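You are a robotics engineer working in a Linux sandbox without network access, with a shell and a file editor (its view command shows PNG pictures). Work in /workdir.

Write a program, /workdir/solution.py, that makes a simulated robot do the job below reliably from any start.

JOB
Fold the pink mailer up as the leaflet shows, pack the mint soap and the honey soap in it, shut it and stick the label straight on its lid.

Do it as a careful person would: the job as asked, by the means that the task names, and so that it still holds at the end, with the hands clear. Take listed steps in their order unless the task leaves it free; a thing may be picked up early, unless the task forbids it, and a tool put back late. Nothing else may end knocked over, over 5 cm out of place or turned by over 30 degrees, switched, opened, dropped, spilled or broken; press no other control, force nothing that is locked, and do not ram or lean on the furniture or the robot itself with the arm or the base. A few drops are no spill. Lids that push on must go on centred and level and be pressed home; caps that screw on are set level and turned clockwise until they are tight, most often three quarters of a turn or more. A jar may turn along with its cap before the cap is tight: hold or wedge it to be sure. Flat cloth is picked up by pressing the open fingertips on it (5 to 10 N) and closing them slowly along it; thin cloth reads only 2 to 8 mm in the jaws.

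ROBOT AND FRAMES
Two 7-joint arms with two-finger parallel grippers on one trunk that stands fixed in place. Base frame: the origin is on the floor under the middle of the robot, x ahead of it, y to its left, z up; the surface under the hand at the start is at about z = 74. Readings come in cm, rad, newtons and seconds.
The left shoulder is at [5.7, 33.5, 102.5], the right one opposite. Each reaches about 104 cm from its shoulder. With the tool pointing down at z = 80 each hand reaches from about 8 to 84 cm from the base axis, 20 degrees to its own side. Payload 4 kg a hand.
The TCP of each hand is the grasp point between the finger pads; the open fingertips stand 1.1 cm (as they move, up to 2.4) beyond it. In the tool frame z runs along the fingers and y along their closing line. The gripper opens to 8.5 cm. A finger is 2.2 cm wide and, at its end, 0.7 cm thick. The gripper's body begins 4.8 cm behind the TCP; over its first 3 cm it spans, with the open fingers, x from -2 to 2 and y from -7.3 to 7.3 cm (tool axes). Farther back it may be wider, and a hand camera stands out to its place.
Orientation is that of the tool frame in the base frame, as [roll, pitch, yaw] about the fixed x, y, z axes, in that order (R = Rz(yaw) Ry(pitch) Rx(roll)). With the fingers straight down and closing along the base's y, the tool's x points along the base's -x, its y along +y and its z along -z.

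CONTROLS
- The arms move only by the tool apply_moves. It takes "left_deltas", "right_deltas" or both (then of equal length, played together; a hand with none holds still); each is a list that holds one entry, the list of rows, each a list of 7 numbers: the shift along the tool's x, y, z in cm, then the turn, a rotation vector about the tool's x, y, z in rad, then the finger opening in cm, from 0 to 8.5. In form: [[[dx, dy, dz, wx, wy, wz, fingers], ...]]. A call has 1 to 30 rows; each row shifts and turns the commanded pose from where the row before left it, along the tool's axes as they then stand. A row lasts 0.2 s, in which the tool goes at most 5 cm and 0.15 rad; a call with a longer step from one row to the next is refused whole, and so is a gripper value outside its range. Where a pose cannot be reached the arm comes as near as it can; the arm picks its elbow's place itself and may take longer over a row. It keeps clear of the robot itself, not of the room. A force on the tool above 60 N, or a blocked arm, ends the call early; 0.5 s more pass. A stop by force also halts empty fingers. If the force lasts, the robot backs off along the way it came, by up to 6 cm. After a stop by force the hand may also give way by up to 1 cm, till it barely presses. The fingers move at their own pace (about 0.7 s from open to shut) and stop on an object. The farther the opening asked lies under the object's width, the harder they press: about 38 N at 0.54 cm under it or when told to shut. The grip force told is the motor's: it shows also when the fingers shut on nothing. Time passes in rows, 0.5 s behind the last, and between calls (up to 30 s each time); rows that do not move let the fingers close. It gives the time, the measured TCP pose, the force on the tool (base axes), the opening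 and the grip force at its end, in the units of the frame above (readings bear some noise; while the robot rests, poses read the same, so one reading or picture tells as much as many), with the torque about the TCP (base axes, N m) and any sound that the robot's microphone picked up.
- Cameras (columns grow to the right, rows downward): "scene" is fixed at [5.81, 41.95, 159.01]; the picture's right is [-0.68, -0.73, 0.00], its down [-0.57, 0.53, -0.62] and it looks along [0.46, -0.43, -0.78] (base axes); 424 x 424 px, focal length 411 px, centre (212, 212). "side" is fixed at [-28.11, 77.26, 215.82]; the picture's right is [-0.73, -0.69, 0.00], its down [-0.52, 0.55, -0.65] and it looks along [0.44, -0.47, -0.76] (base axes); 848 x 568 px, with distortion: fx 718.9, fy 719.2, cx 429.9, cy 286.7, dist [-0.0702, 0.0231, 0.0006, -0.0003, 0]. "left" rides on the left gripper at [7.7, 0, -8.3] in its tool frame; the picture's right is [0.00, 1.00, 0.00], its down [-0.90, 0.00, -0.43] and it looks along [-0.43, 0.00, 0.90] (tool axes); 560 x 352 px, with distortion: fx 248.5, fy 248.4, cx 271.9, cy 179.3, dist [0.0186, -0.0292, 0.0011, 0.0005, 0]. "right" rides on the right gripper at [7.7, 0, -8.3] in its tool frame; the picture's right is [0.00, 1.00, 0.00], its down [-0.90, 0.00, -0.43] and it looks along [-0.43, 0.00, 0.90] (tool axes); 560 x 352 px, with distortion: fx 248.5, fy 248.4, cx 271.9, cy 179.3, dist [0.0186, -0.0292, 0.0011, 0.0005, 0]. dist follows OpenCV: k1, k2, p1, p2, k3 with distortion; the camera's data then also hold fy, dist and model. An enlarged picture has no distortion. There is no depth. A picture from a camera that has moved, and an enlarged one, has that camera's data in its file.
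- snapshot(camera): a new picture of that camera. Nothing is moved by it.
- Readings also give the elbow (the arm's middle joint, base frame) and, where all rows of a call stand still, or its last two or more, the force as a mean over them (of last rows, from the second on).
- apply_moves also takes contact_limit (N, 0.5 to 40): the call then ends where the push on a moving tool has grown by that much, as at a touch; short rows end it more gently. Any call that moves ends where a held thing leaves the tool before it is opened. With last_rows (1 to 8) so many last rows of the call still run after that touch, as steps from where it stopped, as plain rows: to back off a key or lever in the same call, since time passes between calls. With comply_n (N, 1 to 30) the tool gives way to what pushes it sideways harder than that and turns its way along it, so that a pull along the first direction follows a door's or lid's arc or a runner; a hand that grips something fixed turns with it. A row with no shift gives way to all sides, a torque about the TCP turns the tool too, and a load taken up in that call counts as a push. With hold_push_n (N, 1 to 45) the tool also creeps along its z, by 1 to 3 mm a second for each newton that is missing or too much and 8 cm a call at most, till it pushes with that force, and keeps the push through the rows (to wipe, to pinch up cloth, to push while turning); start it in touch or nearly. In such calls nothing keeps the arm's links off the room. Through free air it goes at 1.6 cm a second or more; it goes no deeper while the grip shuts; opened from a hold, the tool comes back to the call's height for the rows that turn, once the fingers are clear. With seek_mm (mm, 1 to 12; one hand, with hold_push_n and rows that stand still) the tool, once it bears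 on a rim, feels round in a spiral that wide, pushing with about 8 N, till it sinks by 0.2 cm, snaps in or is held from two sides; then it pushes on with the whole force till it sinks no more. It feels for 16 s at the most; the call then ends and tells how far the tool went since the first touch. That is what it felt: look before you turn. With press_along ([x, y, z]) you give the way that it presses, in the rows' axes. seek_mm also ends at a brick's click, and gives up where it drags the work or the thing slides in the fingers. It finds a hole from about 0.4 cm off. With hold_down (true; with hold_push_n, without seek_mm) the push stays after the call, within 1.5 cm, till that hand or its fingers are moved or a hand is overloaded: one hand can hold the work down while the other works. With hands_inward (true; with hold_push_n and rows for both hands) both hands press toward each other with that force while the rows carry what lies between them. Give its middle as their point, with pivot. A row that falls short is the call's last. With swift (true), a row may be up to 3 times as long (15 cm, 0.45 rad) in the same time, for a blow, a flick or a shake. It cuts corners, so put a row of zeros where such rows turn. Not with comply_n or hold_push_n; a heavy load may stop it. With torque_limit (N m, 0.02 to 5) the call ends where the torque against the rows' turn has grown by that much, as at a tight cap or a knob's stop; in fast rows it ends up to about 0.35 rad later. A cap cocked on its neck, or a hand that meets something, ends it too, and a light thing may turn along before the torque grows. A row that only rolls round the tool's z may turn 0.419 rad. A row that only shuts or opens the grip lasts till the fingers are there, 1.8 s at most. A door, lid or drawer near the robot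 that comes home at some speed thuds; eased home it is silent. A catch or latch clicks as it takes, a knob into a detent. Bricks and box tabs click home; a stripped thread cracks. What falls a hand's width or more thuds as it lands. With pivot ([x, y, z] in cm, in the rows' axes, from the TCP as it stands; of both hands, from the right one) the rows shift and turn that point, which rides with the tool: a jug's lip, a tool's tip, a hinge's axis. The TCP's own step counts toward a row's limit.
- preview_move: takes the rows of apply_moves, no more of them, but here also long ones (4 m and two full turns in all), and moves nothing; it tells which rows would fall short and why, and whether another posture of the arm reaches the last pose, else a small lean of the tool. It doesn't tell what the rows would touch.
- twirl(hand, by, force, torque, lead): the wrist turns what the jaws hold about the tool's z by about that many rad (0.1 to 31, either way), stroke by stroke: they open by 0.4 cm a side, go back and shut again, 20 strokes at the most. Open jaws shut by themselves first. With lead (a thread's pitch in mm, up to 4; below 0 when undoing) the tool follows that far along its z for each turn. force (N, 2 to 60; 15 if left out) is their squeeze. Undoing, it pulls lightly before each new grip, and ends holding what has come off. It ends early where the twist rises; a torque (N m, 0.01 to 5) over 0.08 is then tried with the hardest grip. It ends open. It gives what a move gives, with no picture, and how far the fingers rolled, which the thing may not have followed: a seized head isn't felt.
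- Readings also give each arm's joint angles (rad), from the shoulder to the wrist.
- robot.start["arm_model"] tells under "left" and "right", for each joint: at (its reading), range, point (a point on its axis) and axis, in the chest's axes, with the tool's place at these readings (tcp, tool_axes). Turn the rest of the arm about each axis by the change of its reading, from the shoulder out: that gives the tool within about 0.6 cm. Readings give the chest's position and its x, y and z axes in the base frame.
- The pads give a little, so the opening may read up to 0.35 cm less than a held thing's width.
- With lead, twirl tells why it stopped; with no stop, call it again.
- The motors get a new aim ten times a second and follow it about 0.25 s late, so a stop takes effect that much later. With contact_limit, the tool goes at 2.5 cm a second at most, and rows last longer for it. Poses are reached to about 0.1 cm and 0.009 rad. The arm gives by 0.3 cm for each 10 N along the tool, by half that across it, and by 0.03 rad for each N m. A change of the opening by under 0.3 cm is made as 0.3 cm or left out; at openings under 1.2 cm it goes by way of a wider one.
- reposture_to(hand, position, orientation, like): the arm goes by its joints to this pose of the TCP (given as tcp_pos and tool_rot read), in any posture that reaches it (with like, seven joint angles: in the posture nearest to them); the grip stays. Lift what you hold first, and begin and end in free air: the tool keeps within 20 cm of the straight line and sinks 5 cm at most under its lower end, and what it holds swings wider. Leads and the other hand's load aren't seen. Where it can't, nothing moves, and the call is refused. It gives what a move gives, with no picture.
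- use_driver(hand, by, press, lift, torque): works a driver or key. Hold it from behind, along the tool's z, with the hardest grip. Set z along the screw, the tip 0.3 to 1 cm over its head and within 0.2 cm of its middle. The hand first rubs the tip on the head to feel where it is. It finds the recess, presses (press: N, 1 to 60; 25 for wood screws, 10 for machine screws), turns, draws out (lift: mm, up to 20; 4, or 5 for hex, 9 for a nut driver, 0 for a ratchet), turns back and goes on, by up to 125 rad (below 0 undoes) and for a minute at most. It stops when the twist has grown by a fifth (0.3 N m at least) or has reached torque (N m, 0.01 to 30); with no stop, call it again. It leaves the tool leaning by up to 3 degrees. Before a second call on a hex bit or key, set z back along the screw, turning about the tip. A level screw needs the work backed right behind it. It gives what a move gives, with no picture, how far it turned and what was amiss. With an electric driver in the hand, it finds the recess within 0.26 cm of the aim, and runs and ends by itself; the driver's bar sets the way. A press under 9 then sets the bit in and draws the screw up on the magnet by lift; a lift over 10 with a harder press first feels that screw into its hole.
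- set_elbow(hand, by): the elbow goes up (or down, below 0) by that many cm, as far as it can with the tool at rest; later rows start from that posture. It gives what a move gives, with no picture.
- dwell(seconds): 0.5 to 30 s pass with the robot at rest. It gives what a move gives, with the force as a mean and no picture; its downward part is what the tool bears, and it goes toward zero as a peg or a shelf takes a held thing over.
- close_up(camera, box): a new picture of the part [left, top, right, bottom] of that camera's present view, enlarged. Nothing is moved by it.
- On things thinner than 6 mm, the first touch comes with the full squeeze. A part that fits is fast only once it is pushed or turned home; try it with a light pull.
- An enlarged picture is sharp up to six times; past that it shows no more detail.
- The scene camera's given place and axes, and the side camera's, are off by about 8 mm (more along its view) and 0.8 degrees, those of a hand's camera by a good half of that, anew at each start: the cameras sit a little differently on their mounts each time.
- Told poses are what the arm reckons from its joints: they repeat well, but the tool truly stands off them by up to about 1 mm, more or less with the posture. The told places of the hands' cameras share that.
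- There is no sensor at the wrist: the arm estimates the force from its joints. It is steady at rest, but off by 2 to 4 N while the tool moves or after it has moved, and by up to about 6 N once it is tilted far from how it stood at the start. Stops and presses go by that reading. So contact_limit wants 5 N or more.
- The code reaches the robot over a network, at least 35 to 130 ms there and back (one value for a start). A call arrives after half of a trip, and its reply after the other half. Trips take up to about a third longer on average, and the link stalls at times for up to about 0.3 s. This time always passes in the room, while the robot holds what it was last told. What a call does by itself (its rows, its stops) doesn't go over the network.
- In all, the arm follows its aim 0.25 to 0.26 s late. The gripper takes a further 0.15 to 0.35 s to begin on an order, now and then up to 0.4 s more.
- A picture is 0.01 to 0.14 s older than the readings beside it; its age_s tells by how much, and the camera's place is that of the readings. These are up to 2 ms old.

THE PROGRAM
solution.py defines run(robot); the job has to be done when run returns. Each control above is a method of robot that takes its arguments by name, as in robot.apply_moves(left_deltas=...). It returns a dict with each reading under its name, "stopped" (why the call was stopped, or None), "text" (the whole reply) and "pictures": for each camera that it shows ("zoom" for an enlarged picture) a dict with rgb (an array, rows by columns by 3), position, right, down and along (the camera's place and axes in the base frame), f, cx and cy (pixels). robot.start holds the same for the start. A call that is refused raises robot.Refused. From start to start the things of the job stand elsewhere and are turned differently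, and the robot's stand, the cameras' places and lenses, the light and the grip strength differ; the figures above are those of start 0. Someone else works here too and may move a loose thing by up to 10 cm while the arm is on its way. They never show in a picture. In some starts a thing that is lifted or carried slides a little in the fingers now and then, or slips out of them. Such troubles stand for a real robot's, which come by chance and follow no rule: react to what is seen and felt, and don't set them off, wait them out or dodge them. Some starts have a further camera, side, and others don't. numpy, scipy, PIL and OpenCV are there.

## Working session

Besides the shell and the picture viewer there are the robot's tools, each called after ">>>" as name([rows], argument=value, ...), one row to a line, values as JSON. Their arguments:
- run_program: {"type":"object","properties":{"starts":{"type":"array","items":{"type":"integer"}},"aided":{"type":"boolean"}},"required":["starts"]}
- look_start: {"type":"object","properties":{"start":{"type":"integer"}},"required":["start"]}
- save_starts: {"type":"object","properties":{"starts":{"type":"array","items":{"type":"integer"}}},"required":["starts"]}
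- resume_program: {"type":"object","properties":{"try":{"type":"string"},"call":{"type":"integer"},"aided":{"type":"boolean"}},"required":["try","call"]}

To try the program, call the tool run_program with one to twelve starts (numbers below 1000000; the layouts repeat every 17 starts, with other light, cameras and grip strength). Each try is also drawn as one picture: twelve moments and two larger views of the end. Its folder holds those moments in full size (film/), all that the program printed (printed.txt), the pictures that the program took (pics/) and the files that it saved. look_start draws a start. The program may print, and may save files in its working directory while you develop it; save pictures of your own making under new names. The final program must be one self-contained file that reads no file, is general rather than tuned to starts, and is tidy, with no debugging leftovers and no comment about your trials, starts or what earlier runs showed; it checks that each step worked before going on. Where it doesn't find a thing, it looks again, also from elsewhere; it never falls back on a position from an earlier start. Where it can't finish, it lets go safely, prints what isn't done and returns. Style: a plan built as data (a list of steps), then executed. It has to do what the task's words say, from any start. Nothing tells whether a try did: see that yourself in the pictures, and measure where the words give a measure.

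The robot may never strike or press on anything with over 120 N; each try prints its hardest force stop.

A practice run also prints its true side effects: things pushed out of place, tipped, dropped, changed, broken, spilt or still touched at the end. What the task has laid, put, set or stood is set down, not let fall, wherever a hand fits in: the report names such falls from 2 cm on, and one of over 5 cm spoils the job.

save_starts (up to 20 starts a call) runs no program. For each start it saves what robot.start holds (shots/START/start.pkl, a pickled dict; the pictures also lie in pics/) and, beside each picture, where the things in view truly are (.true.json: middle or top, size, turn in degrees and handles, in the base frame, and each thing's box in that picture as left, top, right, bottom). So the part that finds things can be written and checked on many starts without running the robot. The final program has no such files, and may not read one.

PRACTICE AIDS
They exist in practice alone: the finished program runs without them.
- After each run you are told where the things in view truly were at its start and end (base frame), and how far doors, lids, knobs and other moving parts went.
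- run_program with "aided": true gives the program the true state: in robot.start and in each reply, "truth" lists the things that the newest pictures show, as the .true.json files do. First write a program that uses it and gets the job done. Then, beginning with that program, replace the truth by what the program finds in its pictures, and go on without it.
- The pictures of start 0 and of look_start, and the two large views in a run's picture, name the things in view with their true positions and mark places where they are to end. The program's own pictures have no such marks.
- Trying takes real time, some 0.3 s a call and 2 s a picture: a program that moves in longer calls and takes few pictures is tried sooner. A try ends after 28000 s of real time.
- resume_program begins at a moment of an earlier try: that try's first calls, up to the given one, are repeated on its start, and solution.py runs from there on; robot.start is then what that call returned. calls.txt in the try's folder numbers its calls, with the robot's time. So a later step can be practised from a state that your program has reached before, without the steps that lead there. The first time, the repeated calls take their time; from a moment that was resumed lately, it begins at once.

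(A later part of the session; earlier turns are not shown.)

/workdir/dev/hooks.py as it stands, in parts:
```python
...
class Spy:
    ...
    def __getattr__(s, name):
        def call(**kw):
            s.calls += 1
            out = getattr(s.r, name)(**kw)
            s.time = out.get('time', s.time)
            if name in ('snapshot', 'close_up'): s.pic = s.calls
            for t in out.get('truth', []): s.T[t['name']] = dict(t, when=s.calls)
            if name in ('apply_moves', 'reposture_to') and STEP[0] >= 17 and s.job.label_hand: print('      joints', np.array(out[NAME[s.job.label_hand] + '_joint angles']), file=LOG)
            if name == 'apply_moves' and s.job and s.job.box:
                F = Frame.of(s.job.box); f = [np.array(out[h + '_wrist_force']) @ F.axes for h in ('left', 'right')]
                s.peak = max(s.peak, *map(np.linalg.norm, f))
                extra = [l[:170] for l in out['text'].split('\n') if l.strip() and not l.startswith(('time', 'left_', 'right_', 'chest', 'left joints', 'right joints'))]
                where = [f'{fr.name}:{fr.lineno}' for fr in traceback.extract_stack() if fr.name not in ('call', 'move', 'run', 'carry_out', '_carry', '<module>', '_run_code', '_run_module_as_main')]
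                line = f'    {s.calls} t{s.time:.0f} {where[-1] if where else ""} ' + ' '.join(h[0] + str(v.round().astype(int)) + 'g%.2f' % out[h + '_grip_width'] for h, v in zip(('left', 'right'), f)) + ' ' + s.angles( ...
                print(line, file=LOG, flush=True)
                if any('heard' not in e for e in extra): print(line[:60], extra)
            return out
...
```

>>> run_program(starts=[60,12,56,70,74,75], aided=true)

```text
start 60: the program ran to its end; ended at 882 s after 463 calls; force stops 0; side effects: none; picture: runs/059_start60/film.png
truly, at the start (base frame, cm): pink mailer middle [43.5, -0.4, 74.1], turned -150.0 degrees; mint soap middle [48.1, 23.7, 75.0], turned -151.0 degrees; pink mailer inside top [43.7, -0.7, 74.2], turned -150.0 degrees; honey soap middle [37.5, 18.0, 75.0], turned 16.0 degrees; label middle [40.9, -40.8, 81.5], turned -72.0 degrees; pink mailer left front ear middle [49.3, 11.6, 74.1], turned to -0.0 degrees (shut 90.0, open 0.0); pink mailer right lid wing middle [42.1, -18.8, 74.1], turned to 0.0 degrees (shut 90.0, open 0.0); pink mailer right back ear middle [37.7, -12.3, 74.1], turned to 0.0 degrees (shut 90.0, open 0.0); pink mailer lid middle [51.1, -13.7, 74.1], turned to -0.0 degrees (shut 90.0, open 0.0); pink mailer back wall middle [47.3, -7.1, 74.1], turned to -0.0 degrees (shut 90.0, open 0.0); pink mailer tuck flap middle [54.7, -20.0, 74.1], turned to -0.0 degrees (shut 90.0, open 0.0); pink mailer left inner wall middle [59.1, 8.5, 74.1], turned to -0.0 degrees (shut 90.0, open 0.0); pink mailer left wall top middle [56.5, 7.0, 74.1], turned to -0.0 degrees (shut 90.0, open 0.0); pink mailer left outer wall middle [53.9, 5.5, 74.1], turned to -0.0 degrees (shut 90.0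, open 0.0); pink mailer front wall middle [39.7, 6.3, 74.1], turned to 0.0 degrees (shut 90.0, open 0.0); pink mailer right outer wall middle [33.2, -6.2, 74.1], turned to -0.0 degrees (shut 90.0, open 0.0)
truly, at the end (base frame, cm): pink mailer middle [48.9, -3.1, 74.1], turned -89.0 degrees; mint soap middle [49.1, 1.5, 75.2], turned 178.0 degrees; pink mailer inside top [49.3, -3.1, 74.2], turned -89.0 degrees; honey soap middle [49.1, -5.1, 75.2], turned -179.0 degrees; label middle [48.8, -5.4, 79.6], turned -91.0 degrees; pink mailer right wall top middle [49.0, -12.0, 79.7], turned to 88.0 degrees (shut 90.0, open 0.0); pink mailer left wall top middle [48.8, 5.7, 79.7], turned to 87.8 degrees (shut 90.0, open 0.0); pink mailer right outer wall middle [49.0, -12.2, 76.9], turned to 89.5 degrees (shut 90.0, open 0.0); pink mailer right lid wing middle [49.0, -11.4, 77.4], turned to 89.0 degrees (shut 90.0, open 0.0); pink mailer left outer wall middle [48.8, 6.0, 76.9], turned to 89.5 degrees (shut 90.0, open 0.0); pink mailer left lid wing middle [48.9, 5.1, 77.4], turned to 89.0 degrees (shut 90.0, open 0.0); pink mailer left back ear middle [51.6, 5.7, 76.7], turned to 89.4 degrees (shut 90.0, open 0.0); pink mailer right back ear middle [51.8, -12.0, 76.7], turned to 89.4 degrees (shut 90.0, open 0.0); label stand middle [44.2, -39.7, 77.7], turned -72.0 degrees; pink mailer right inner wall middle [49.0, -11.7, 77.0], turned to 91.2 degrees (shut 90.0, open 0.0); pink mailer left inner wall middle [48.8, 5.4, 77.0], turned to 91.5 degrees (shut 90.0, open 0.0)
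truly, parts that move: pink mailer left front ear turns from 90 (shut) to 0 (open) degrees: -0 at the start, -4.7 to 161.7 on the way, 89.4 at the end; pink mailer right lid wing turns from 90 (shut) to 0 (open) degrees: 0 at the start, 0 to 168.2 on the way, 89 at the end; pink mailer right back ear turns from 90 (shut) to 0 (open) degrees: 0 at the start, -21.6 to 155.1 on the way, 89.4 at the end; pink mailer lid turns from 90 (shut) to 0 (open) degrees: -0 at the start, -2.8 to 91.5 on the way, 91.5 at the end; pink mailer back wall turns from 90 (shut) to 0 (open) degrees: -0 at the start, -0 to 149.8 on the way, 91 at the end; pink mailer tuck flap turns from 90 (shut) to 0 (open) degrees: -0 at the start, -0 to 112 on the way, 88 at the end; pink mailer left inner wall turns from 90 (shut) to 0 (open) degrees: -0 at the start, -0 to 108.1 on the way, 91.5 at the end; pink mailer left wall top turns from 90 (shut) to 0 (open) degrees: -0 at the start, -0 to 101.9 on the way, 87.8 at the end
DONE call 463 t882

start 12: the program ran to its end; ended at 935 s after 511 calls; force stops 0; side effects: none; picture: runs/059_start12/film.png
truly, at the start (base frame, cm): pink mailer middle [50.7, 1.3, 74.1], turned 178.0 degrees; mint soap middle [51.0, 21.1, 75.0], turned -113.0 degrees; pink mailer inside top [50.7, 0.9, 74.2], turned 178.0 degrees; honey soap middle [63.9, 22.3, 75.0], turned -167.0 degrees; label middle [58.9, -34.9, 81.5], turned -92.0 degrees; pink mailer right lid wing middle [39.9, -13.7, 74.1], turned to 0.0 degrees (shut 90.0, open 0.0); pink mailer lid middle [50.2, -14.0, 74.1], turned to -0.0 degrees (shut 90.0, open 0.0); pink mailer tuck flap middle [50.0, -21.2, 74.1], turned to -0.0 degrees (shut 90.0, open 0.0); pink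 mailer right back ear middle [39.5, -5.9, 74.1], turned to 0.0 degrees (shut 90.0, open 0.0); pink mailer back wall middle [50.4, -6.4, 74.1], turned to -0.0 degrees (shut 90.0, open 0.0); pink mailer left lid wing middle [60.5, -14.4, 74.1], turned to 0.0 degrees (shut 90.0, open 0.0); pink mailer right outer wall middle [38.8, 1.7, 74.1], turned to -0.0 degrees (shut 90.0, open 0.0); pink mailer front wall middle [50.9, 9.0, 74.1], turned to 0.0 degrees (shut 90.0, open 0.0); pink mailer right wall top middle [35.7, 1.8, 74.1], turned to -0.0 degrees (shut 90.0, open 0.0); pink mailer right front ear middle [39.9, 9.2, 74.1], turned to -0.0 degrees (shut 90.0, open 0.0); pink mailer left back ear middle [61.4, -6.5, 74.1], turned to 0.0 degrees (shut 90.0, open 0.0)
truly, at the end (base frame, cm): pink mailer middle [48.8, 0.9, 74.1], turned -90.0 degrees; mint soap middle [49.1, 5.5, 75.2], turned 177.0 degrees; pink mailer inside top [49.2, 0.9, 74.2], turned -90.0 degrees; honey soap middle [48.8, -1.0, 75.2], turned 180.0 degrees; label middle [48.8, -1.1, 79.6], turned -91.0 degrees; pink mailer right wall top middle [48.8, -7.9, 79.7], turned to 88.5 degrees (shut 90.0, open 0.0); pink mailer left wall top middle [48.9, 9.8, 79.7], turned to 88.5 degrees (shut 90.0, open 0.0); pink mailer right outer wall middle [48.8, -8.2, 76.9], turned to 89.5 degrees (shut 90.0, open 0.0); pink mailer right lid wing middle [48.8, -7.3, 77.4], turned to 89.0 degrees (shut 90.0, open 0.0); pink mailer right back ear middle [51.5, -7.9, 76.7], turned to 89.4 degrees (shut 90.0, open 0.0); pink mailer left outer wall middle [48.9, 10.0, 76.9], turned to 89.5 degrees (shut 90.0, open 0.0); pink mailer left lid wing middle [48.9, 9.2, 77.4], turned to 89.0 degrees (shut 90.0,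 open 0.0); pink mailer right inner wall middle [48.8, -7.6, 77.0], turned to 90.8 degrees (shut 90.0, open 0.0); pink mailer left back ear middle [51.6, 9.8, 76.7], turned to 89.4 degrees (shut 90.0, open 0.0); label stand middle [62.4, -35.0, 77.7], turned -92.0 degrees; pink mailer left inner wall middle [48.9, 9.5, 77.0], turned to 90.8 degrees (shut 90.0, open 0.0)
truly, parts that move: pink mailer right lid wing turns from 90 (shut) to 0 (open) degrees: 0 at the start, 0 to 165.6 on the way, 89 at the end; pink mailer lid turns from 90 (shut) to 0 (open) degrees: -0 at the start, -2.5 to 91.5 on the way, 91.5 at the end; pink mailer tuck flap turns from 90 (shut) to 0 (open) degrees: -0 at the start, -0 to 113.6 on the way, 88 at the end; pink mailer right back ear turns from 90 (shut) to 0 (open) degrees: 0 at the start, -24 to 155 on the way, 89.4 at the end; pink mailer back wall turns from 90 (shut) to 0 (open) degrees: -0 at the start, -0.1 to 150.6 on the way, 91 at the end; pink mailer left lid wing turns from 90 (shut) to 0 (open) degrees: 0 at the start, -0.5 to 164.7 on the way, 89 at the end; pink mailer right outer wall turns from 90 (shut) to 0 (open) degrees: -0 at the start, -0 to 90.2 on the way, 89.5 at the end; pink mailer front wall turns from 90 (shut) to 0 (open) degrees: 0 at the start, 0 to 139.6 on the way, 89.5 at the end
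move the honey soap out of the way: the honey soap has moved
DONE call 511 t934

start 56: the program ran to its end; ended at 817 s after 443 calls; force stops 0; side effects: none; picture: runs/059_start56/film.png
truly, at the start (base frame, cm): pink mailer middle [55.7, 4.8, 74.1], turned -91.0 degrees; mint soap middle [61.2, 30.6, 75.0], turned -138.0 degrees; pink mailer inside top [56.1, 4.8, 74.2], turned -91.0 degrees; honey soap middle [51.7, 29.9, 75.0], turned 7.0 degrees; label middle [53.1, -28.4, 81.5], turned -60.0 degrees; pink mailer right front ear middle [48.0, -6.0, 74.1], turned to -0.0 degrees (shut 90.0, open 0.0); pink mailer left inner wall middle [55.9, 22.7, 74.1], turned to -0.0 degrees (shut 90.0, open 0.0); pink mailer right wall top middle [55.4, -10.1, 74.1], turned to -0.0 degrees (shut 90.0, open 0.0); pink mailer right inner wall middle [55.4, -13.0, 74.1], turned to -0.0 degrees (shut 90.0, open 0.0); pink mailer left wall top middle [55.9, 19.8, 74.1], turned to -0.0 degrees (shut 90.0, open 0.0); pink mailer right outer wall middle [55.5, -7.1, 74.1], turned to -0.0 degrees (shut 90.0, open 0.0); pink mailer left front ear middle [48.3, 15.9, 74.1], turned to -0.0 degrees (shut 90.0, open 0.0); pink mailer left outer wall middle [55.9, 16.7, 74.1], turned to -0.0 degrees (shut 90.0, open 0.0); label stand middle [56.1, -26.6, 77.7], turned -60.0 degrees; pink mailer front wall middle [48.0, 5.0, 74.1], turned to 0.0 degrees (shut 90.0, open 0.0); pink mailer right back ear middle [63.0, -6.2, 74.1], turned to 0.0 degrees (shut 90.0, open 0.0)
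truly, at the end (base frame, cm): pink mailer middle [51.1, 9.1, 74.1], turned -91.0 degrees; mint soap middle [51.2, 13.8, 75.2], turned -179.0 degrees; pink mailer inside top [51.5, 9.1, 74.2], turned -91.0 degrees; honey soap middle [51.3, 7.2, 75.2], turned -1.0 degrees; label middle [50.8, 7.0, 79.6], turned -92.0 degrees; pink mailer left wall top middle [51.2, 18.0, 79.7], turned to 88.6 degrees (shut 90.0, open 0.0); pink mailer right wall top middle [51.0, 0.3, 79.7], turned to 88.1 degrees (shut 90.0, open 0.0); label stand middle [56.1, -26.6, 77.7], turned -60.0 degrees; pink mailer left outer wall middle [51.2, 18.2, 76.9], turned to 89.5 degrees (shut 90.0, open 0.0); pink mailer left lid wing middle [51.2, 17.4, 77.4], turned to 89.0 degrees (shut 90.0, open 0.0); pink mailer right outer wall middle [51.0, 0.0, 76.9], turned to 89.5 degrees (shut 90.0, open 0.0); pink mailer right lid wing middle [51.0, 0.8, 77.4], turned to 89.0 degrees (shut 90.0, open 0.0); pink mailer left back ear middle [54.0, 18.0, 76.7], turned to 89.4 degrees (shut 90.0, open 0.0); pink mailer right back ear middle [53.7, 0.2, 76.7], turned to 89.4 degrees (shut 90.0, open 0.0); pink mailer left inner wall middle [51.2, 17.7, 77.0], turned to 90.6 degrees (shut 90.0, open 0.0); pink mailer right inner wall middle [51.0, 0.5, 77.0], turned to 91.2 degrees (shut 90.0, open 0.0)
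truly, parts that move: pink mailer right front ear turns from 90 (shut) to 0 (open) degrees: -0 at the start, -6.3 to 161.2 on the way, 89.4 at the end; pink mailer left inner wall turns from 90 (shut) to 0 (open) degrees: -0 at the start, -0 to 107 on the way, 90.6 at the end; pink mailer right wall top turns from 90 (shut) to 0 (open) degrees: -0 at the start, -0 to 103.2 on the way, 88.1 at the end; pink mailer right inner wall turns from 90 (shut) to 0 (open) degrees: -0 at the start, -0 to 106.7 on the way, 91.2 at the end; pink mailer left wall top turns from 90 (shut) to 0 (open) degrees: -0 at the start, -0 to 102.7 on the way, 88.6 at the end; pink mailer right outer wall turns from 90 (shut) to 0 (open) degrees: -0 at the start, -0 to 90.4 on the way, 89.5 at the end; pink mailer left front ear turns from 90 (shut) to 0 (open) degrees: -0 at the start, -6.3 to 161.6 on the way, 89.4 at the end; pink mailer left outer wall turns from 90 (shut) to 0 (open) degrees: -0 at the start, -0.1 to 90.2 on the way, 89.5 at the end
DONE call 443 t817

start 70: the program ran to its end; ended at 939 s after 509 calls; force stops 2, the hardest at 72 N; side effects: none; picture: runs/059_start70/film.png
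truly, at the start (base frame, cm): pink mailer middle [32.6, 4.7, 74.1], turned -57.0 degrees; mint soap middle [35.2, 35.6, 75.0], turned -26.0 degrees; pink mailer inside top [32.9, 4.9, 74.2], turned -57.0 degrees; honey soap middle [50.1, 22.9, 75.2], turned 15.0 degrees; label middle [40.1, -30.9, 81.5], turned -98.0 degrees; pink mailer right outer wall middle [39.1, -5.3, 74.1], turned to -0.0 degrees (shut 90.0, open 0.0); pink mailer right wall top middle [40.8, -7.8, 74.1], turned to -0.0 degrees (shut 90.0, open 0.0); pink mailer right front ear middle [32.3, -8.6, 74.1], turned to -0.0 degrees (shut 90.0, open 0.0); pink mailer right inner wall middle [42.4, -10.3, 74.1], turned to -0.0 degrees (shut 90.0, open 0.0); pink mailer right back ear middle [44.9, -0.4, 74.1], turned to -0.0 degrees (shut 90.0, open 0.0); pink mailer front wall middle [26.2, 0.5, 74.1], turned to -0.0 degrees (shut 90.0, open 0.0); pink mailer back wall middle [39.1, 8.9, 74.1], turned to 0.0 degrees (shut 90.0, open 0.0); pink mailer left lid wing middle [39.9, 21.8, 74.1], turned to 0.0 degrees (shut 90.0, open 0.0); pink mailer right lid wing middle [51.1, 4.5, 74.1], turned to -0.0 degrees (shut 90.0, open 0.0); pink mailer tuck flap middle [51.5, 17.0, 74.1], turned to -0.0 degrees (shut 90.0, open 0.0); pink mailer lid middle [45.4, 13.1, 74.1], turned to 0.0 degrees (shut 90.0, open 0.0)
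truly, at the end (base frame, cm): pink mailer middle [48.9, 4.4, 74.1], turned -89.0 degrees; mint soap middle [49.4, 8.7, 75.2], turned 178.0 degrees; pink mailer inside top [49.3, 4.4, 74.2], turned -89.0 degrees; honey soap middle [49.2, 2.2, 75.2], turned 1.0 degrees; label middle [48.7, 2.4, 79.6], turned -91.0 degrees; pink mailer left wall top middle [48.7, 13.3, 79.7], turned to 92.3 degrees (shut 90.0, open 0.0); pink mailer right wall top middle [49.0, -4.4, 79.7], turned to 89.3 degrees (shut 90.0, open 0.0); label stand middle [43.6, -31.3, 77.7], turned -98.0 degrees; pink mailer left outer wall middle [48.7, 13.5, 76.9], turned to 89.5 degrees (shut 90.0, open 0.0); pink mailer left lid wing middle [48.8, 12.7, 77.4], turned to 88.9 degrees (shut 90.0, open 0.0); pink mailer left back ear middle [51.5, 13.3, 76.7], turned to 89.4 degrees (shut 90.0, open 0.0); pink mailer right outer wall middle [49.0, -4.7, 76.9], turned to 89.5 degrees (shut 90.0, open 0.0); pink mailer right lid wing middle [49.0, -3.9, 77.4], turned to 89.0 degrees (shut 90.0, open 0.0); pink mailer left inner wall middle [48.8, 13.0, 77.0], turned to 86.9 degrees (shut 90.0, open 0.0); pink mailer right back ear middle [51.7, -4.4, 76.7], turned to 89.4 degrees (shut 90.0, open 0.0); pink mailer right inner wall middle [48.9, -4.2, 77.0], turned to 90.0 degrees (shut 90.0, open 0.0)
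truly, parts that move: pink mailer right outer wall turns from 90 (shut) to 0 (open) degrees: -0 at the start, -0 to 89.8 on the way, 89.5 at the end; pink mailer right wall top turns from 90 (shut) to 0 (open) degrees: -0 at the start, -0 to 101.8 on the way, 89.3 at the end; pink mailer right front ear turns from 90 (shut) to 0 (open) degrees: -0 at the start, -7.9 to 159.2 on the way, 89.4 at the end; pink mailer right inner wall turns from 90 (shut) to 0 (open) degrees: -0 at the start, -0 to 95.6 on the way, 90 at the end; pink mailer right back ear turns from 90 (shut) to 0 (open) degrees: -0 at the start, -24.3 to 154.1 on the way, 89.4 at the end; pink mailer front wall turns from 90 (shut) to 0 (open) degrees: -0 at the start, -0 to 141.6 on the way, 89.4 at the end; pink mailer back wall turns from 90 (shut) to 0 (open) degrees: 0 at the start, 0 to 150.7 on the way, 91 at the end; pink mailer left lid wing turns from 90 (shut) to 0 (open) degrees: 0 at the start, -0.3 to 172 on the way, 88.9 at the end
so far: 2, the hardest at 72 N']
    471 t876 lay_label:1398 l[1 1 1]g0.04 r[ 0 -1 -1]g0.00 B ['stops so far: 2, the hardest at 72 N']
    472 t877 lay_label:1401 l[0 2 1]g0.04 r[ 0 -2 -1]g0.00 B ['stops so far: 2, the hardest at 72 N']
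    473 t879 lay_label:1394 l[2 2 3]g0.04 r[ 0 -1 -1]g0.00 B ['stops so far: 2, the hardest at 72 N']
    475 t882 press:740 l[2 2 3]g0.04 r[ 0 -1  0]g0.00 B91 F8 ['stops so far: 2, the hardest at 72 N']
    476 t883 press:741 l[3 1 2]g0.04 r[ 0 -1  9]g0.00 B91 F8 ['stops so far: 2, the hardest at 72 N']
    477 t885 grip:599 l[1 1 2]g1.29 r[ 0 -1  8]g0.00 B91 F89 ['stops so far: 2, the hardest at 72 N']
    478 t887 lay_label:1405 l[2 0 1]g1.29 r[ 0 -1  8]g0.00 B ['stops so far: 2, the hardest at 72 N']
    479 t888 lay_label:1406 l[0 1 1]g1.29 r[-1 -1  9]g0.00 B ['stops so far: 2, the hardest at 72 N']
    480 t889 lift:602 l[1 1 1]g1.29 r[0 0 0]g0.00 B91 F89 lt ['stops so far: 2, the hardest at 72 N']
    481 t890 rise_to:663 l[0 2 3]g8.51 r[-1  0  0]g0.00 B91  ['stops so far: 2, the hardest at 72 N']
    483 t898 rise_to:663 l[ 0 -1  0]g8.51 r[ 0 -1 -1]g8.47 l ['stops so far: 2, the hardest at 72 N']
    489 t901 rise_to:663 l[ 1 -1  1]g0.00 r[ 0 -1  0]g8.51 l ['stops so far: 2, the hardest at 72 N']
    491 t905 approach:727 l[ 1 -2  0]g0.00 r[ 1 -3  0]g8.51  ['stops so far: 2, the hardest at 72 N']
    494 t907 approach:730 l[2 0 0]g0.00 r[ 1 -3  0]g8.51 B91 ['stops so far: 2, the hardest at 72 N']
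    495 t910 press_label:1433 l[-2  0  0]g0.00 r[ 1 -3  0]g8 ['stops so far: 2, the hardest at 72 N']
    496 t913 press_label:1433 l[ 0 -1  0]g0.00 r[ 1 -3  0]g8 ['stops so far: 2, the hardest at 72 N']
    497 t916 press_label:1433 l[ 0 -1 -1]g0.00 r[ 1 -3  0]g8 ['stops so far: 2, the hardest at 72 N']
    498 t919 press_label:1433 l[0 0 0]g0.00 r[ 1 -3  0]g8.51 ['stops so far: 2, the hardest at 72 N']
    499 t920 grip:599 l[0 0 0]g3.59 r[ 1 -3  0]g8.51 B91 F89 ['stops so far: 2, the hardest at 72 N']
    500 t924 press_label:1433 l[ 1 -1  0]g3.59 r[ 1 -3  0]g8 ['stops so far: 2, the hardest at 72 N']
    501 t928 press_label:1433 l[-1 -1  0]g3.59 r[ 1 -3  0]g8 ['stops so far: 2, the hardest at 72 N']
    502 t931 press_label:1433 l[0 0 0]g3.59 r[ 1 -3  0]g8.51 ['stops so far: 2, the hardest at 72 N']
    503 t934 press_label:1433 l[ 0 -1  1]g3.59 r[ 1 -3  0]g8 ['stops so far: 2, the hardest at 72 N']
    504 t937 rise_to:663 l[1 0 0]g8.51 r[ 1 -2  1]g8.51 lbe8 ['stops so far: 2, the hardest at 72 N']
DONE call 509 t939

start 74: the program ran to its end; ended at 829 s after 423 calls; force stops 0; side effects: none; picture: runs/059_start74/film.png
truly, at the start (base frame, cm): pink mailer middle [41.4, -3.6, 74.1], turned -86.0 degrees; mint soap middle [46.0, 29.6, 75.0], turned 86.0 degrees; pink mailer inside top [41.8, -3.6, 74.2], turned -86.0 degrees; honey soap middle [32.3, 27.3, 75.0], turned -114.0 degrees; label middle [57.8, -23.7, 81.5], turned -65.0 degrees; label stand middle [60.9, -22.2, 77.7], turned -65.0 degrees; pink mailer right back ear middle [49.6, -14.1, 74.1], turned to 0.0 degrees (shut 90.0, open 0.0); pink mailer right lid wing middle [57.4, -12.9, 74.1], turned to 0.0 degrees (shut 90.0, open 0.0); pink mailer right wall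 top middle [42.3, -18.5, 74.1], turned to -0.0 degrees (shut 90.0, open 0.0); pink mailer right inner wall middle [42.5, -21.5, 74.1], turned to -0.0 degrees (shut 90.0, open 0.0); pink mailer right outer wall middle [42.1, -15.5, 74.1], turned to -0.0 degrees (shut 90.0, open 0.0); pink mailer left inner wall middle [40.2, 14.3, 74.1], turned to -0.0 degrees (shut 90.0, open 0.0); pink mailer left wall top middle [40.4, 11.3, 74.1], turned to -0.0 degrees (shut 90.0, open 0.0); pink mailer back wall middle [49.1, -3.1, 74.1], turned to -0.0 degrees (shut 90.0, open 0.0); pink mailer lid middle [56.6, -2.6, 74.1], turned to -0.0 degrees (shut 90.0, open 0.0); pink mailer left outer wall middle [40.6, 8.3, 74.1], turned to -0.0 degrees (shut 90.0, open 0.0)
truly, at the end (base frame, cm): pink mailer middle [47.5, 13.5, 74.1], turned -92.0 degrees; mint soap middle [46.1, 42.5, 75.0], turned 30.0 degrees; pink mailer inside top [47.9, 13.5, 74.2], turned -92.0 degrees; honey soap middle [44.0, 53.0, 75.0], turned 30.0 degrees; label middle [57.8, -23.7, 81.5], turned -65.0 degrees; pink mailer right lid wing middle [52.5, 3.0, 84.6], turned to 0.1 degrees (shut 90.0, open 0.0); pink mailer left lid wing middle [53.2, 23.6, 84.6], turned to 0.1 degrees (shut 90.0, open 0.0); pink mailer left inner wall middle [48.0, 27.7, 78.3], turned to 44.7 degrees (shut 90.0, open 0.0); pink mailer tuck flap middle [53.1, 13.3, 91.7], turned to 0.4 degrees (shut 90.0, open 0.0); pink mailer right inner wall middle [46.9, -4.3, 75.5], turned to 0.1 degrees (shut 90.0, open 0.0); pink mailer left wall top middle [48.0, 28.2, 75.4], turned to 45.1 degrees (shut 90.0, open 0.0); pink mailer right wall top middle [47.0, -1.4, 75.0], turned to 0.4 degrees (shut 90.0, open 0.0); pink mailer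 right back ear middle [50.1, 4.5, 76.8], turned to 88.1 degrees (shut 90.0, open 0.0); pink mailer left back ear middle [50.8, 22.4, 76.8], turned to 83.6 degrees (shut 90.0, open 0.0); label stand middle [60.9, -22.2, 77.7], turned -65.0 degrees; pink mailer left front ear middle [44.7, 22.8, 76.9], turned to 79.6 degrees (shut 90.0, open 0.0)
truly, parts that move: pink mailer right back ear turns from 90 (shut) to 0 (open) degrees: 0 at the start, -21.8 to 155.7 on the way, 88.1 at the end; pink mailer right lid wing turns from 90 (shut) to 0 (open) degrees: 0 at the start, 0 to 0.1 on the way, 0.1 at the end; pink mailer right wall top turns from 90 (shut) to 0 (open) degrees: -0 at the start, -0 to 0.4 on the way, 0.4 at the end; pink mailer right inner wall turns from 90 (shut) to 0 (open) degrees: -0 at the start, -0 to 0.1 on the way, 0.1 at the end; pink mailer right outer wall turns from 90 (shut) to 0 (open) degrees: -0 at the start, -0 to 21.9 on the way, 8.7 at the end; pink mailer left inner wall turns from 90 (shut) to 0 (open) degrees: -0 at the start, -0 to 98.6 on the way, 44.7 at the end; pink mailer left wall top turns from 90 (shut) to 0 (open) degrees: -0 at the start, -0 to 102.5 on the way, 45.1 at the end; pink mailer back wall turns from 90 (shut) to 0 (open) degrees: -0 at the start, -0 to 149.8 on the way, 87.3 at the end
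FAILED roll the left wall over

start 75: the program ran to its end; ended at 804 s after 415 calls; force stops 0; side effects: none; picture: runs/059_start75/film.png
truly, at the start (base frame, cm): pink mailer middle [38.7, -14.4, 74.1], turned -127.0 degrees; mint soap middle [35.8, 31.9, 75.0], turned -43.0 degrees; pink mailer inside top [39.0, -14.7, 74.2], turned -127.0 degrees; honey soap middle [62.0, 18.3, 75.0], turned 121.0 degrees; label middle [43.6, -42.1, 81.5], turned -116.0 degrees; pink mailer lid middle [50.9, -23.6, 74.1], turned to -0.0 degrees (shut 90.0, open 0.0); pink mailer left inner wall middle [49.4, -0.1, 74.1], turned to -0.0 degrees (shut 90.0, open 0.0); pink mailer back wall middle [44.8, -19.1, 74.1], turned to -0.0 degrees (shut 90.0, open 0.0); pink mailer right lid wing middle [44.8, -31.9, 74.1], turned to 0.0 degrees (shut 90.0, open 0.0); pink mailer tuck flap middle [56.7, -28.0, 74.1], turned to -0.0 degrees (shut 90.0, open 0.0); pink mailer left wall top middle [47.6, -2.5, 74.1], turned to -0.0 degrees (shut 90.0, open 0.0); pink mailer right back ear middle [38.1, -27.7, 74.1], turned to 0.0 degrees (shut 90.0, open 0.0); pink mailer left lid wing middle [57.2, -15.4, 74.1], turned to 0.0 degrees (shut 90.0, open 0.0); pink mailer left outer wall middle [45.8, -4.9, 74.1], turned to -0.0 degrees (shut 90.0, open 0.0); pink mailer left front ear middle [39.2, -1.2, 74.1], turned to -0.0 degrees (shut 90.0, open 0.0); pink mailer left back ear middle [51.3, -10.2, 74.1], turned to 0.0 degrees (shut 90.0, open 0.0)
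truly, at the end (base frame, cm): pink mailer middle [48.8, -3.0, 74.1], turned -87.0 degrees; mint soap middle [49.1, 1.5, 75.2], turned 180.0 degrees; pink mailer inside top [49.2, -3.0, 74.2], turned -87.0 degrees; honey soap middle [49.1, -5.0, 75.2], turned -177.0 degrees; label middle [48.7, -5.3, 79.6], turned -88.0 degrees; pink mailer right wall top middle [49.3, -11.8, 79.7], turned to 88.5 degrees (shut 90.0, open 0.0); pink mailer left wall top middle [48.3, 5.9, 79.7], turned to 88.8 degrees (shut 90.0, open 0.0); pink mailer right outer wall middle [49.3, -12.1, 76.9], turned to 89.5 degrees (shut 90.0, open 0.0); pink mailer right lid wing middle [49.3, -11.3, 77.4], turned to 89.0 degrees (shut 90.0, open 0.0); pink mailer left outer wall middle [48.3, 6.1, 76.9], turned to 89.5 degrees (shut 90.0, open 0.0); pink mailer left lid wing middle [48.4, 5.3, 77.4], turned to 89.0 degrees (shut 90.0, open 0.0); pink mailer left back ear middle [51.1, 6.0, 76.7], turned to 89.4 degrees (shut 90.0, open 0.0); pink mailer right inner wall middle [49.3, -11.6, 77.0], turned to 90.8 degrees (shut 90.0, open 0.0); pink mailer left inner wall middle [48.3, 5.6, 77.0], turned to 90.4 degrees (shut 90.0, open 0.0); pink mailer right front ear middle [46.5, -12.0, 76.7], turned to 89.4 degrees (shut 90.0, open 0.0); pink mailer left front ear middle [45.5, 5.7, 76.7], turned to 89.4 degrees (shut 90.0, open 0.0)
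truly, parts that move: pink mailer lid turns from 90 (shut) to 0 (open) degrees: -0 at the start, -2.8 to 91.5 on the way, 91.5 at the end; pink mailer left inner wall turns from 90 (shut) to 0 (open) degrees: -0 at the start, -0 to 106.4 on the way, 90.4 at the end; pink mailer back wall turns from 90 (shut) to 0 (open) degrees: -0 at the start, -0 to 151 on the way, 91 at the end; pink mailer right lid wing turns from 90 (shut) to 0 (open) degrees: 0 at the start, 0 to 165.9 on the way, 89 at the end; pink mailer tuck flap turns from 90 (shut) to 0 (open) degrees: -0 at the start, -0 to 112.8 on the way, 88 at the end; pink mailer left wall top turns from 90 (shut) to 0 (open) degrees: -0 at the start, -0 to 102.6 on the way, 88.8 at the end; pink mailer right back ear turns from 90 (shut) to 0 (open) degrees: 0 at the start, -25.1 to 154.1 on the way, 89.4 at the end; pink mailer left lid wing turns from 90 (shut) to 0 (open) degrees: 0 at the start, -0.1 to 165.7 on the way, 89 at the end
DONE call 415 t804
```

```bash
cd /workdir
sed -i "s/'left joints', 'right joints'))\]/'left joints', 'right joints', 'stops so far'))]/" dev/hooks.py
f() { cut -c5-210 | sed 's/l\[/[/; s/  */ /g'; }
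echo 74; sed -n '/^STEP 9/,$p' runs/059_start74/log.txt | head -42 | f
```

```text
74
 9 call 195 t384 roll the left wall over
196 t385 rise_to:663 [0 1 0]g8.53 r[-3 3 1]g4.05 lbe89 lfe92 lt1 L1 rbe88 box[0.1 0. ] -0/0 
198 t393 approach:727 [0 0 0]g8.53 r[-2 1 2]g4.05 B82 F84 lfe92 L1 rbe88 rfe90 box[0.1 0. ] -0/0 
ance@200 ag 0.98 d 0.00 0.1 mailer
201 t394 approach:730 [0 0 0]g8.53 r[-2 -1 2]g4.05 B82 F84 lfe92 L1 rbe88 rfe90 box[0.1 0. ] -0/0 
202 t395 grip_front:1021 [0 0 0]g8.53 r[-1 1 2]g4.05 B82 F84 lbe89 lfe92 L1 rbe88 rfe90 box[0.1 0. ] -0/0 
203 t396 grip:599 [0 0 0]g8.53 r[-2 1 1]g1.32 B82 F84 lbe89 lfe92 L1 rbe88 rfe90 box[0.1 0. ] -0/0 
204 t398 grip:599 [0 0 0]g8.53 r[-2 1 1]g0.20 B81 F89 lbe89 lfe92 L1 rbe88 rfe90 box[0.1 0. ] -0/0 
205 t399 rise_to:663 [-1 2 -1]g0.00 r[-2 1 1]g0.20 B81 F89 lbe89 lfe92 L1 rbe88 rfe90 box[0.1 0. ] -0/0 
207 t405 straighten_back:1092 [0 1 0]g0.00 r[-2 2 2]g0.20 B81 F89 lfe92 L1 rbe88 rfe90 box[0.1 0. ] -0/0 
208 t406 straighten_back:1093 [2 1 0]g0.00 r[-2 2 2]g0.20 B92 F90 lfe92 L3 rbe88 rfe90 box[0.1 0. ] -0/1 
209 t408 straighten_back:1094 [-1 0 0]g0.00 r[-2 2 1]g0.20 B89 F89 lfe92 L1 rbe88 rfe90 box[0.1 0. ] -0/0 
211 t414 roll_wall:1112 [0 1 1]g0.00 r[-5 3 3]g0.20 B88 F89 lt1 L1 rbe88 rfe90 ro22 box[ 0.1 -0.7] -0/22 
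212 t416 roll_wall:1113 [0 4 0]g0.00 r[-4 1 2]g0.20 B88 F89 lbe89 lfe92 li1 lo2 lt1 rbe88 rfe90 ro21 box[ 0.1 -0.8] -0/21 
213 t417 roll_wall:1114 [-1 2 -1]g0.00 r[-1 0 5]g0.20 B88 F89 lbe89 lfe92 li6 lo49 lt7 rbe88 rfe90 ro7 box[ 0.1 -0.1] -0/0 
214 t419 roll_wall:1115 [0 2 0]g4.47 r[-1 0 4]g0.20 B88 F89 lbe89 lfe92 li4 lo86 lt5 rbe88 rfe90 ro7 box[-0. -0.1] -0/0 
215 t422 roll_wall:1116 [ 1 -1 -2]g1.80 r[-1 1 5]g0.20 B88 F89 lbe90 lfe91 li58 lo90 lt102 rbe88 rfe90 ro7 box[-0. 0.1] -0/0 
216 t423 latch_wall:1132 [ 0 -4 -1]g1.55 r[-1 2 4]g0.20 B88 F89 lbe89 lfe89 li66 lo89 lt99 rbe88 rfe90 ro7 box[-0. 0.2] -0/0 
217 t425 grip:599 [ 1 -2 2]g1.32 r[-1 3 3]g0.20 B88 F89 lbe89 lfe89 li82 lo89 lt86 rbe88 rfe90 ro7 box[-0. 0.1] -0/0 
218 t426 grip:599 [ 0 -2 0]g1.40 r[-1 3 3]g0.20 B88 F89 lbe89 lfe89 li80 lo89 lt88 rbe88 rfe90 ro7 box[-0. 0.1] -0/0 
219 t428 latch_wall:1135 [ 2 -8 11]g1.52 r[0 7 1]g0.20 B88 F89 lbe89 lfe89 li86 lo89 lt84 rbe88 rfe90 ro7 box[-0. 0.3] -0/0 
220 t430 latch_wall:1136 [1 0 0]g2.55 r[-2 4 4]g0.20 B88 F89 lbe89 lfe89 li82 lo89 lt87 rbe88 rfe90 ro7 box[0.1 0. ] -0/0 
221 t431 back_off:605 [ 0 1 -2]g2.52 r[-2 2 5]g0.20 B88 F89 lbe89 lfe89 li47 lo53 lt57 rbe88 rfe90 ro7 box[ 0.1 -0.1] -0/0 
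222 t433 latch_wall:1140 [-3 2 1]g0.68 r[0 1 3]g0.25 B88 F88 lbe89 lfe89 li44 lo40 lt60 rbe88 rfe90 ro7 box[ 0.6 -0.3] -2/0 
223 t435 latch_wall:1140 [-4 2 6]g0.45 r[0 2 1]g0.25 B88 F88 lbe88 lfe89 li52 lo30 lt73 rbe88 rfe90 ro7 box[ 0.6 -0.4] -2/0 
224 t436 latch_wall:1140 [-7 3 18]g0.45 r[0 2 0]g0.25 B88 F88 lbe89 lfe89 li52 lo30 lt73 rbe88 rfe90 ro7 box[ 0.6 -0.4] -2/0 
225 t438 latch_wall:1144 [ 0 1 -2]g3.00 r[-3 2 1]g0.20 F89 lbe89 lfe89 li46 lo39 lt55 L1 rbe88 rfe90 ro7 box[-0. 0.] -0/0 
226 t440 latch_wall:1132 [0 1 0]g1.27 r[-3 0 2]g0.20 B91 F89 lbe93 lfe93 li72 lo14 lt93 rbe88 rfe90 ro7 box[0.1 0. ] -0/0 
227 t441 grip:599 [-1 1 -1]g0.20 r[-3 0 2]g0.20 B91 F89 lbe90 lfe90 li72 lo8 lt92 rbe88 rfe90 ro7 box[0.1 0. ] -0/0 
228 t443 grip:599 [-1 1 0]g1.27 r[-3 0 2]g0.20 B90 F89 lbe89 lfe90 li72 lo7 lt91 rbe88 rfe90 ro7 box[-0. 0.] -0/0 
229 t445 latch_wall:1135 [ 0 -1 4]g1.35 r[-2 1 2]g0.20 B89 F89 lbe89 lfe89 li85 lt94 rbe88 rfe90 ro7 box[-0. 0.] -0/0 
230 t446 latch_wall:1136 [0 2 0]g2.45 r[-3 1 2]g0.20 B89 F89 lbe89 lfe90 li82 lo4 lt100 rbe88 rfe90 ro7 box[-0. 0.] -0/0 
231 t447 back_off:605 [ 1 1 -2]g2.45 r[-4 1 2]g0.20 B88 F89 lbe89 lfe91 li81 lo17 lt100 rbe88 rfe90 ro7 box[0.1 0. ] -0/0 
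232 t450 latch_wall:1140 [0 1 0]g0.00 r[-4 1 2]g0.20 F89 lbe89 lfe91 li81 lo17 lt101 rbe88 rfe90 ro7 box[0.1 0. ] -0/0 
233 t452 latch_wall:1140 [2 1 1]g0.00 r[-4 1 2]g0.20 F89 lbe89 lfe91 li81 lo17 lt101 rbe88 rfe90 ro7 box[0.1 0. ] -0/0 
234 t453 latch_wall:1140 [0 1 0]g0.00 r[-4 1 2]g0.20 F89 lbe89 lfe91 li81 lo17 lt101 rbe88 rfe90 ro7 box[0.1 0. ] -0/0 
235 t455 latch_wall:1144 [ 1 2 -1]g3.00 r[-4 1 3]g0.20 F89 lbe89 lfe91 li80 lo17 lt101 rbe88 rfe90 ro7 box[0.1 0. ] -0/0 
236 t456 latch_wall:1132 [0 0 1]g1.27 r[-4 1 2]g0.20 B83 F89 lbe91 lfe93 li78 lo17 lt99 rbe88 rfe90 ro7 box[0.1 0. ] -0/0 
237 t458 grip:599 [-1 1 1]g0.20 r[-4 0 3]g0.20 B83 F89 lbe90 lfe91 li80 lo7 lt98 rbe88 rfe90 ro7 box[0.1 0. ] -0/0 
238 t459 grip:599 [-1 1 1]g1.27 r[-4 1 2]g0.20 B82 F89 lbe91 lfe91 li72 lo11 lt91 rbe88 rfe90 ro7 box[-0. 0.] -0/0 
239 t461 latch_wall:1135 [-1 -2 4]g1.35 r[-4 2 2]g0.20 B82 F89 lbe89 lfe89 li85 lt95 rbe88 rfe90 ro7 box[-0. 0.] -0/0 
240 t462 latch_wall:1136 [ 1 2 -1]g2.45 r[-4 0 2]g0.20 B82 F89 lbe89 lfe90 li83 lo4 lt100 rbe88 rfe90 ro7 box[-0. 0.] -0/0 
```

```bash
cd /workdir; grep -n "stopped\|^STEP" runs/059_start70/log.txt | cut -c1-60,120-330 | sed -n '8,20p'; grep -v "stops so far\|^    " runs/059_start70/printed.txt | head
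```

```text
92:STEP 7 call 121 t228 fold the left ears in
115:STEP 8 call 150 t287 fold the right ears in
138:STEP 9 call 179 t342 roll the left wall over
161:    206 t393 latch_wall:1140 l[0 0 0]g0.22 r[-2  1  3]g0.  0.1] -0/0 stopped in row 10 (left hand): the held thing left the tool; the commanded pose is now the measured one
166:    211 t400 latch_wall:1132 l[1 1 1]g1.66 r[ 0 -2  2]g0 0.1 -0.1] -0/0 stops so far: 1, the hardest at 64 N stopped in row 4 (left hand): the force on the tool passed its limit at 64 N (the readings are from after the stop); the commanded pose is now the measured on
199:    250 t475 latch_wall:1132 l[-2  2  6]g1.41 r[-1  0  3x[0.1 0.1] -0/0 stops so far: 2, the hardest at 72 N stopped in row 4 (left hand): the force on the tool passed its limit at 72 N (the readings are from after the stop); the commanded pose is now the measured on
235:STEP 10 call 293 t563 roll the right wall over
262:STEP 11 call 324 t625 pack the mint soap
279:STEP 12 call 346 t661 pack the honey soap
294:STEP 13 call 366 t685 fold the right wing in
314:STEP 14 call 390 t724 bend the tuck flap
331:STEP 15 call 411 t762 fold the left wing in
352:STEP 16 call 436 t808 shut the lid
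roll the left wall over: stopped in row 4 (left hand): the force on the tool passed its limit at 64 N (the readings are from after the stop); the commanded pose is now the measured one
roll the left wall over: stopped in row 4 (left hand): the force on the tool passed its limit at 72 N (the readings are from after the stop); the commanded pose is now the measured one
DONE call 509 t939
```

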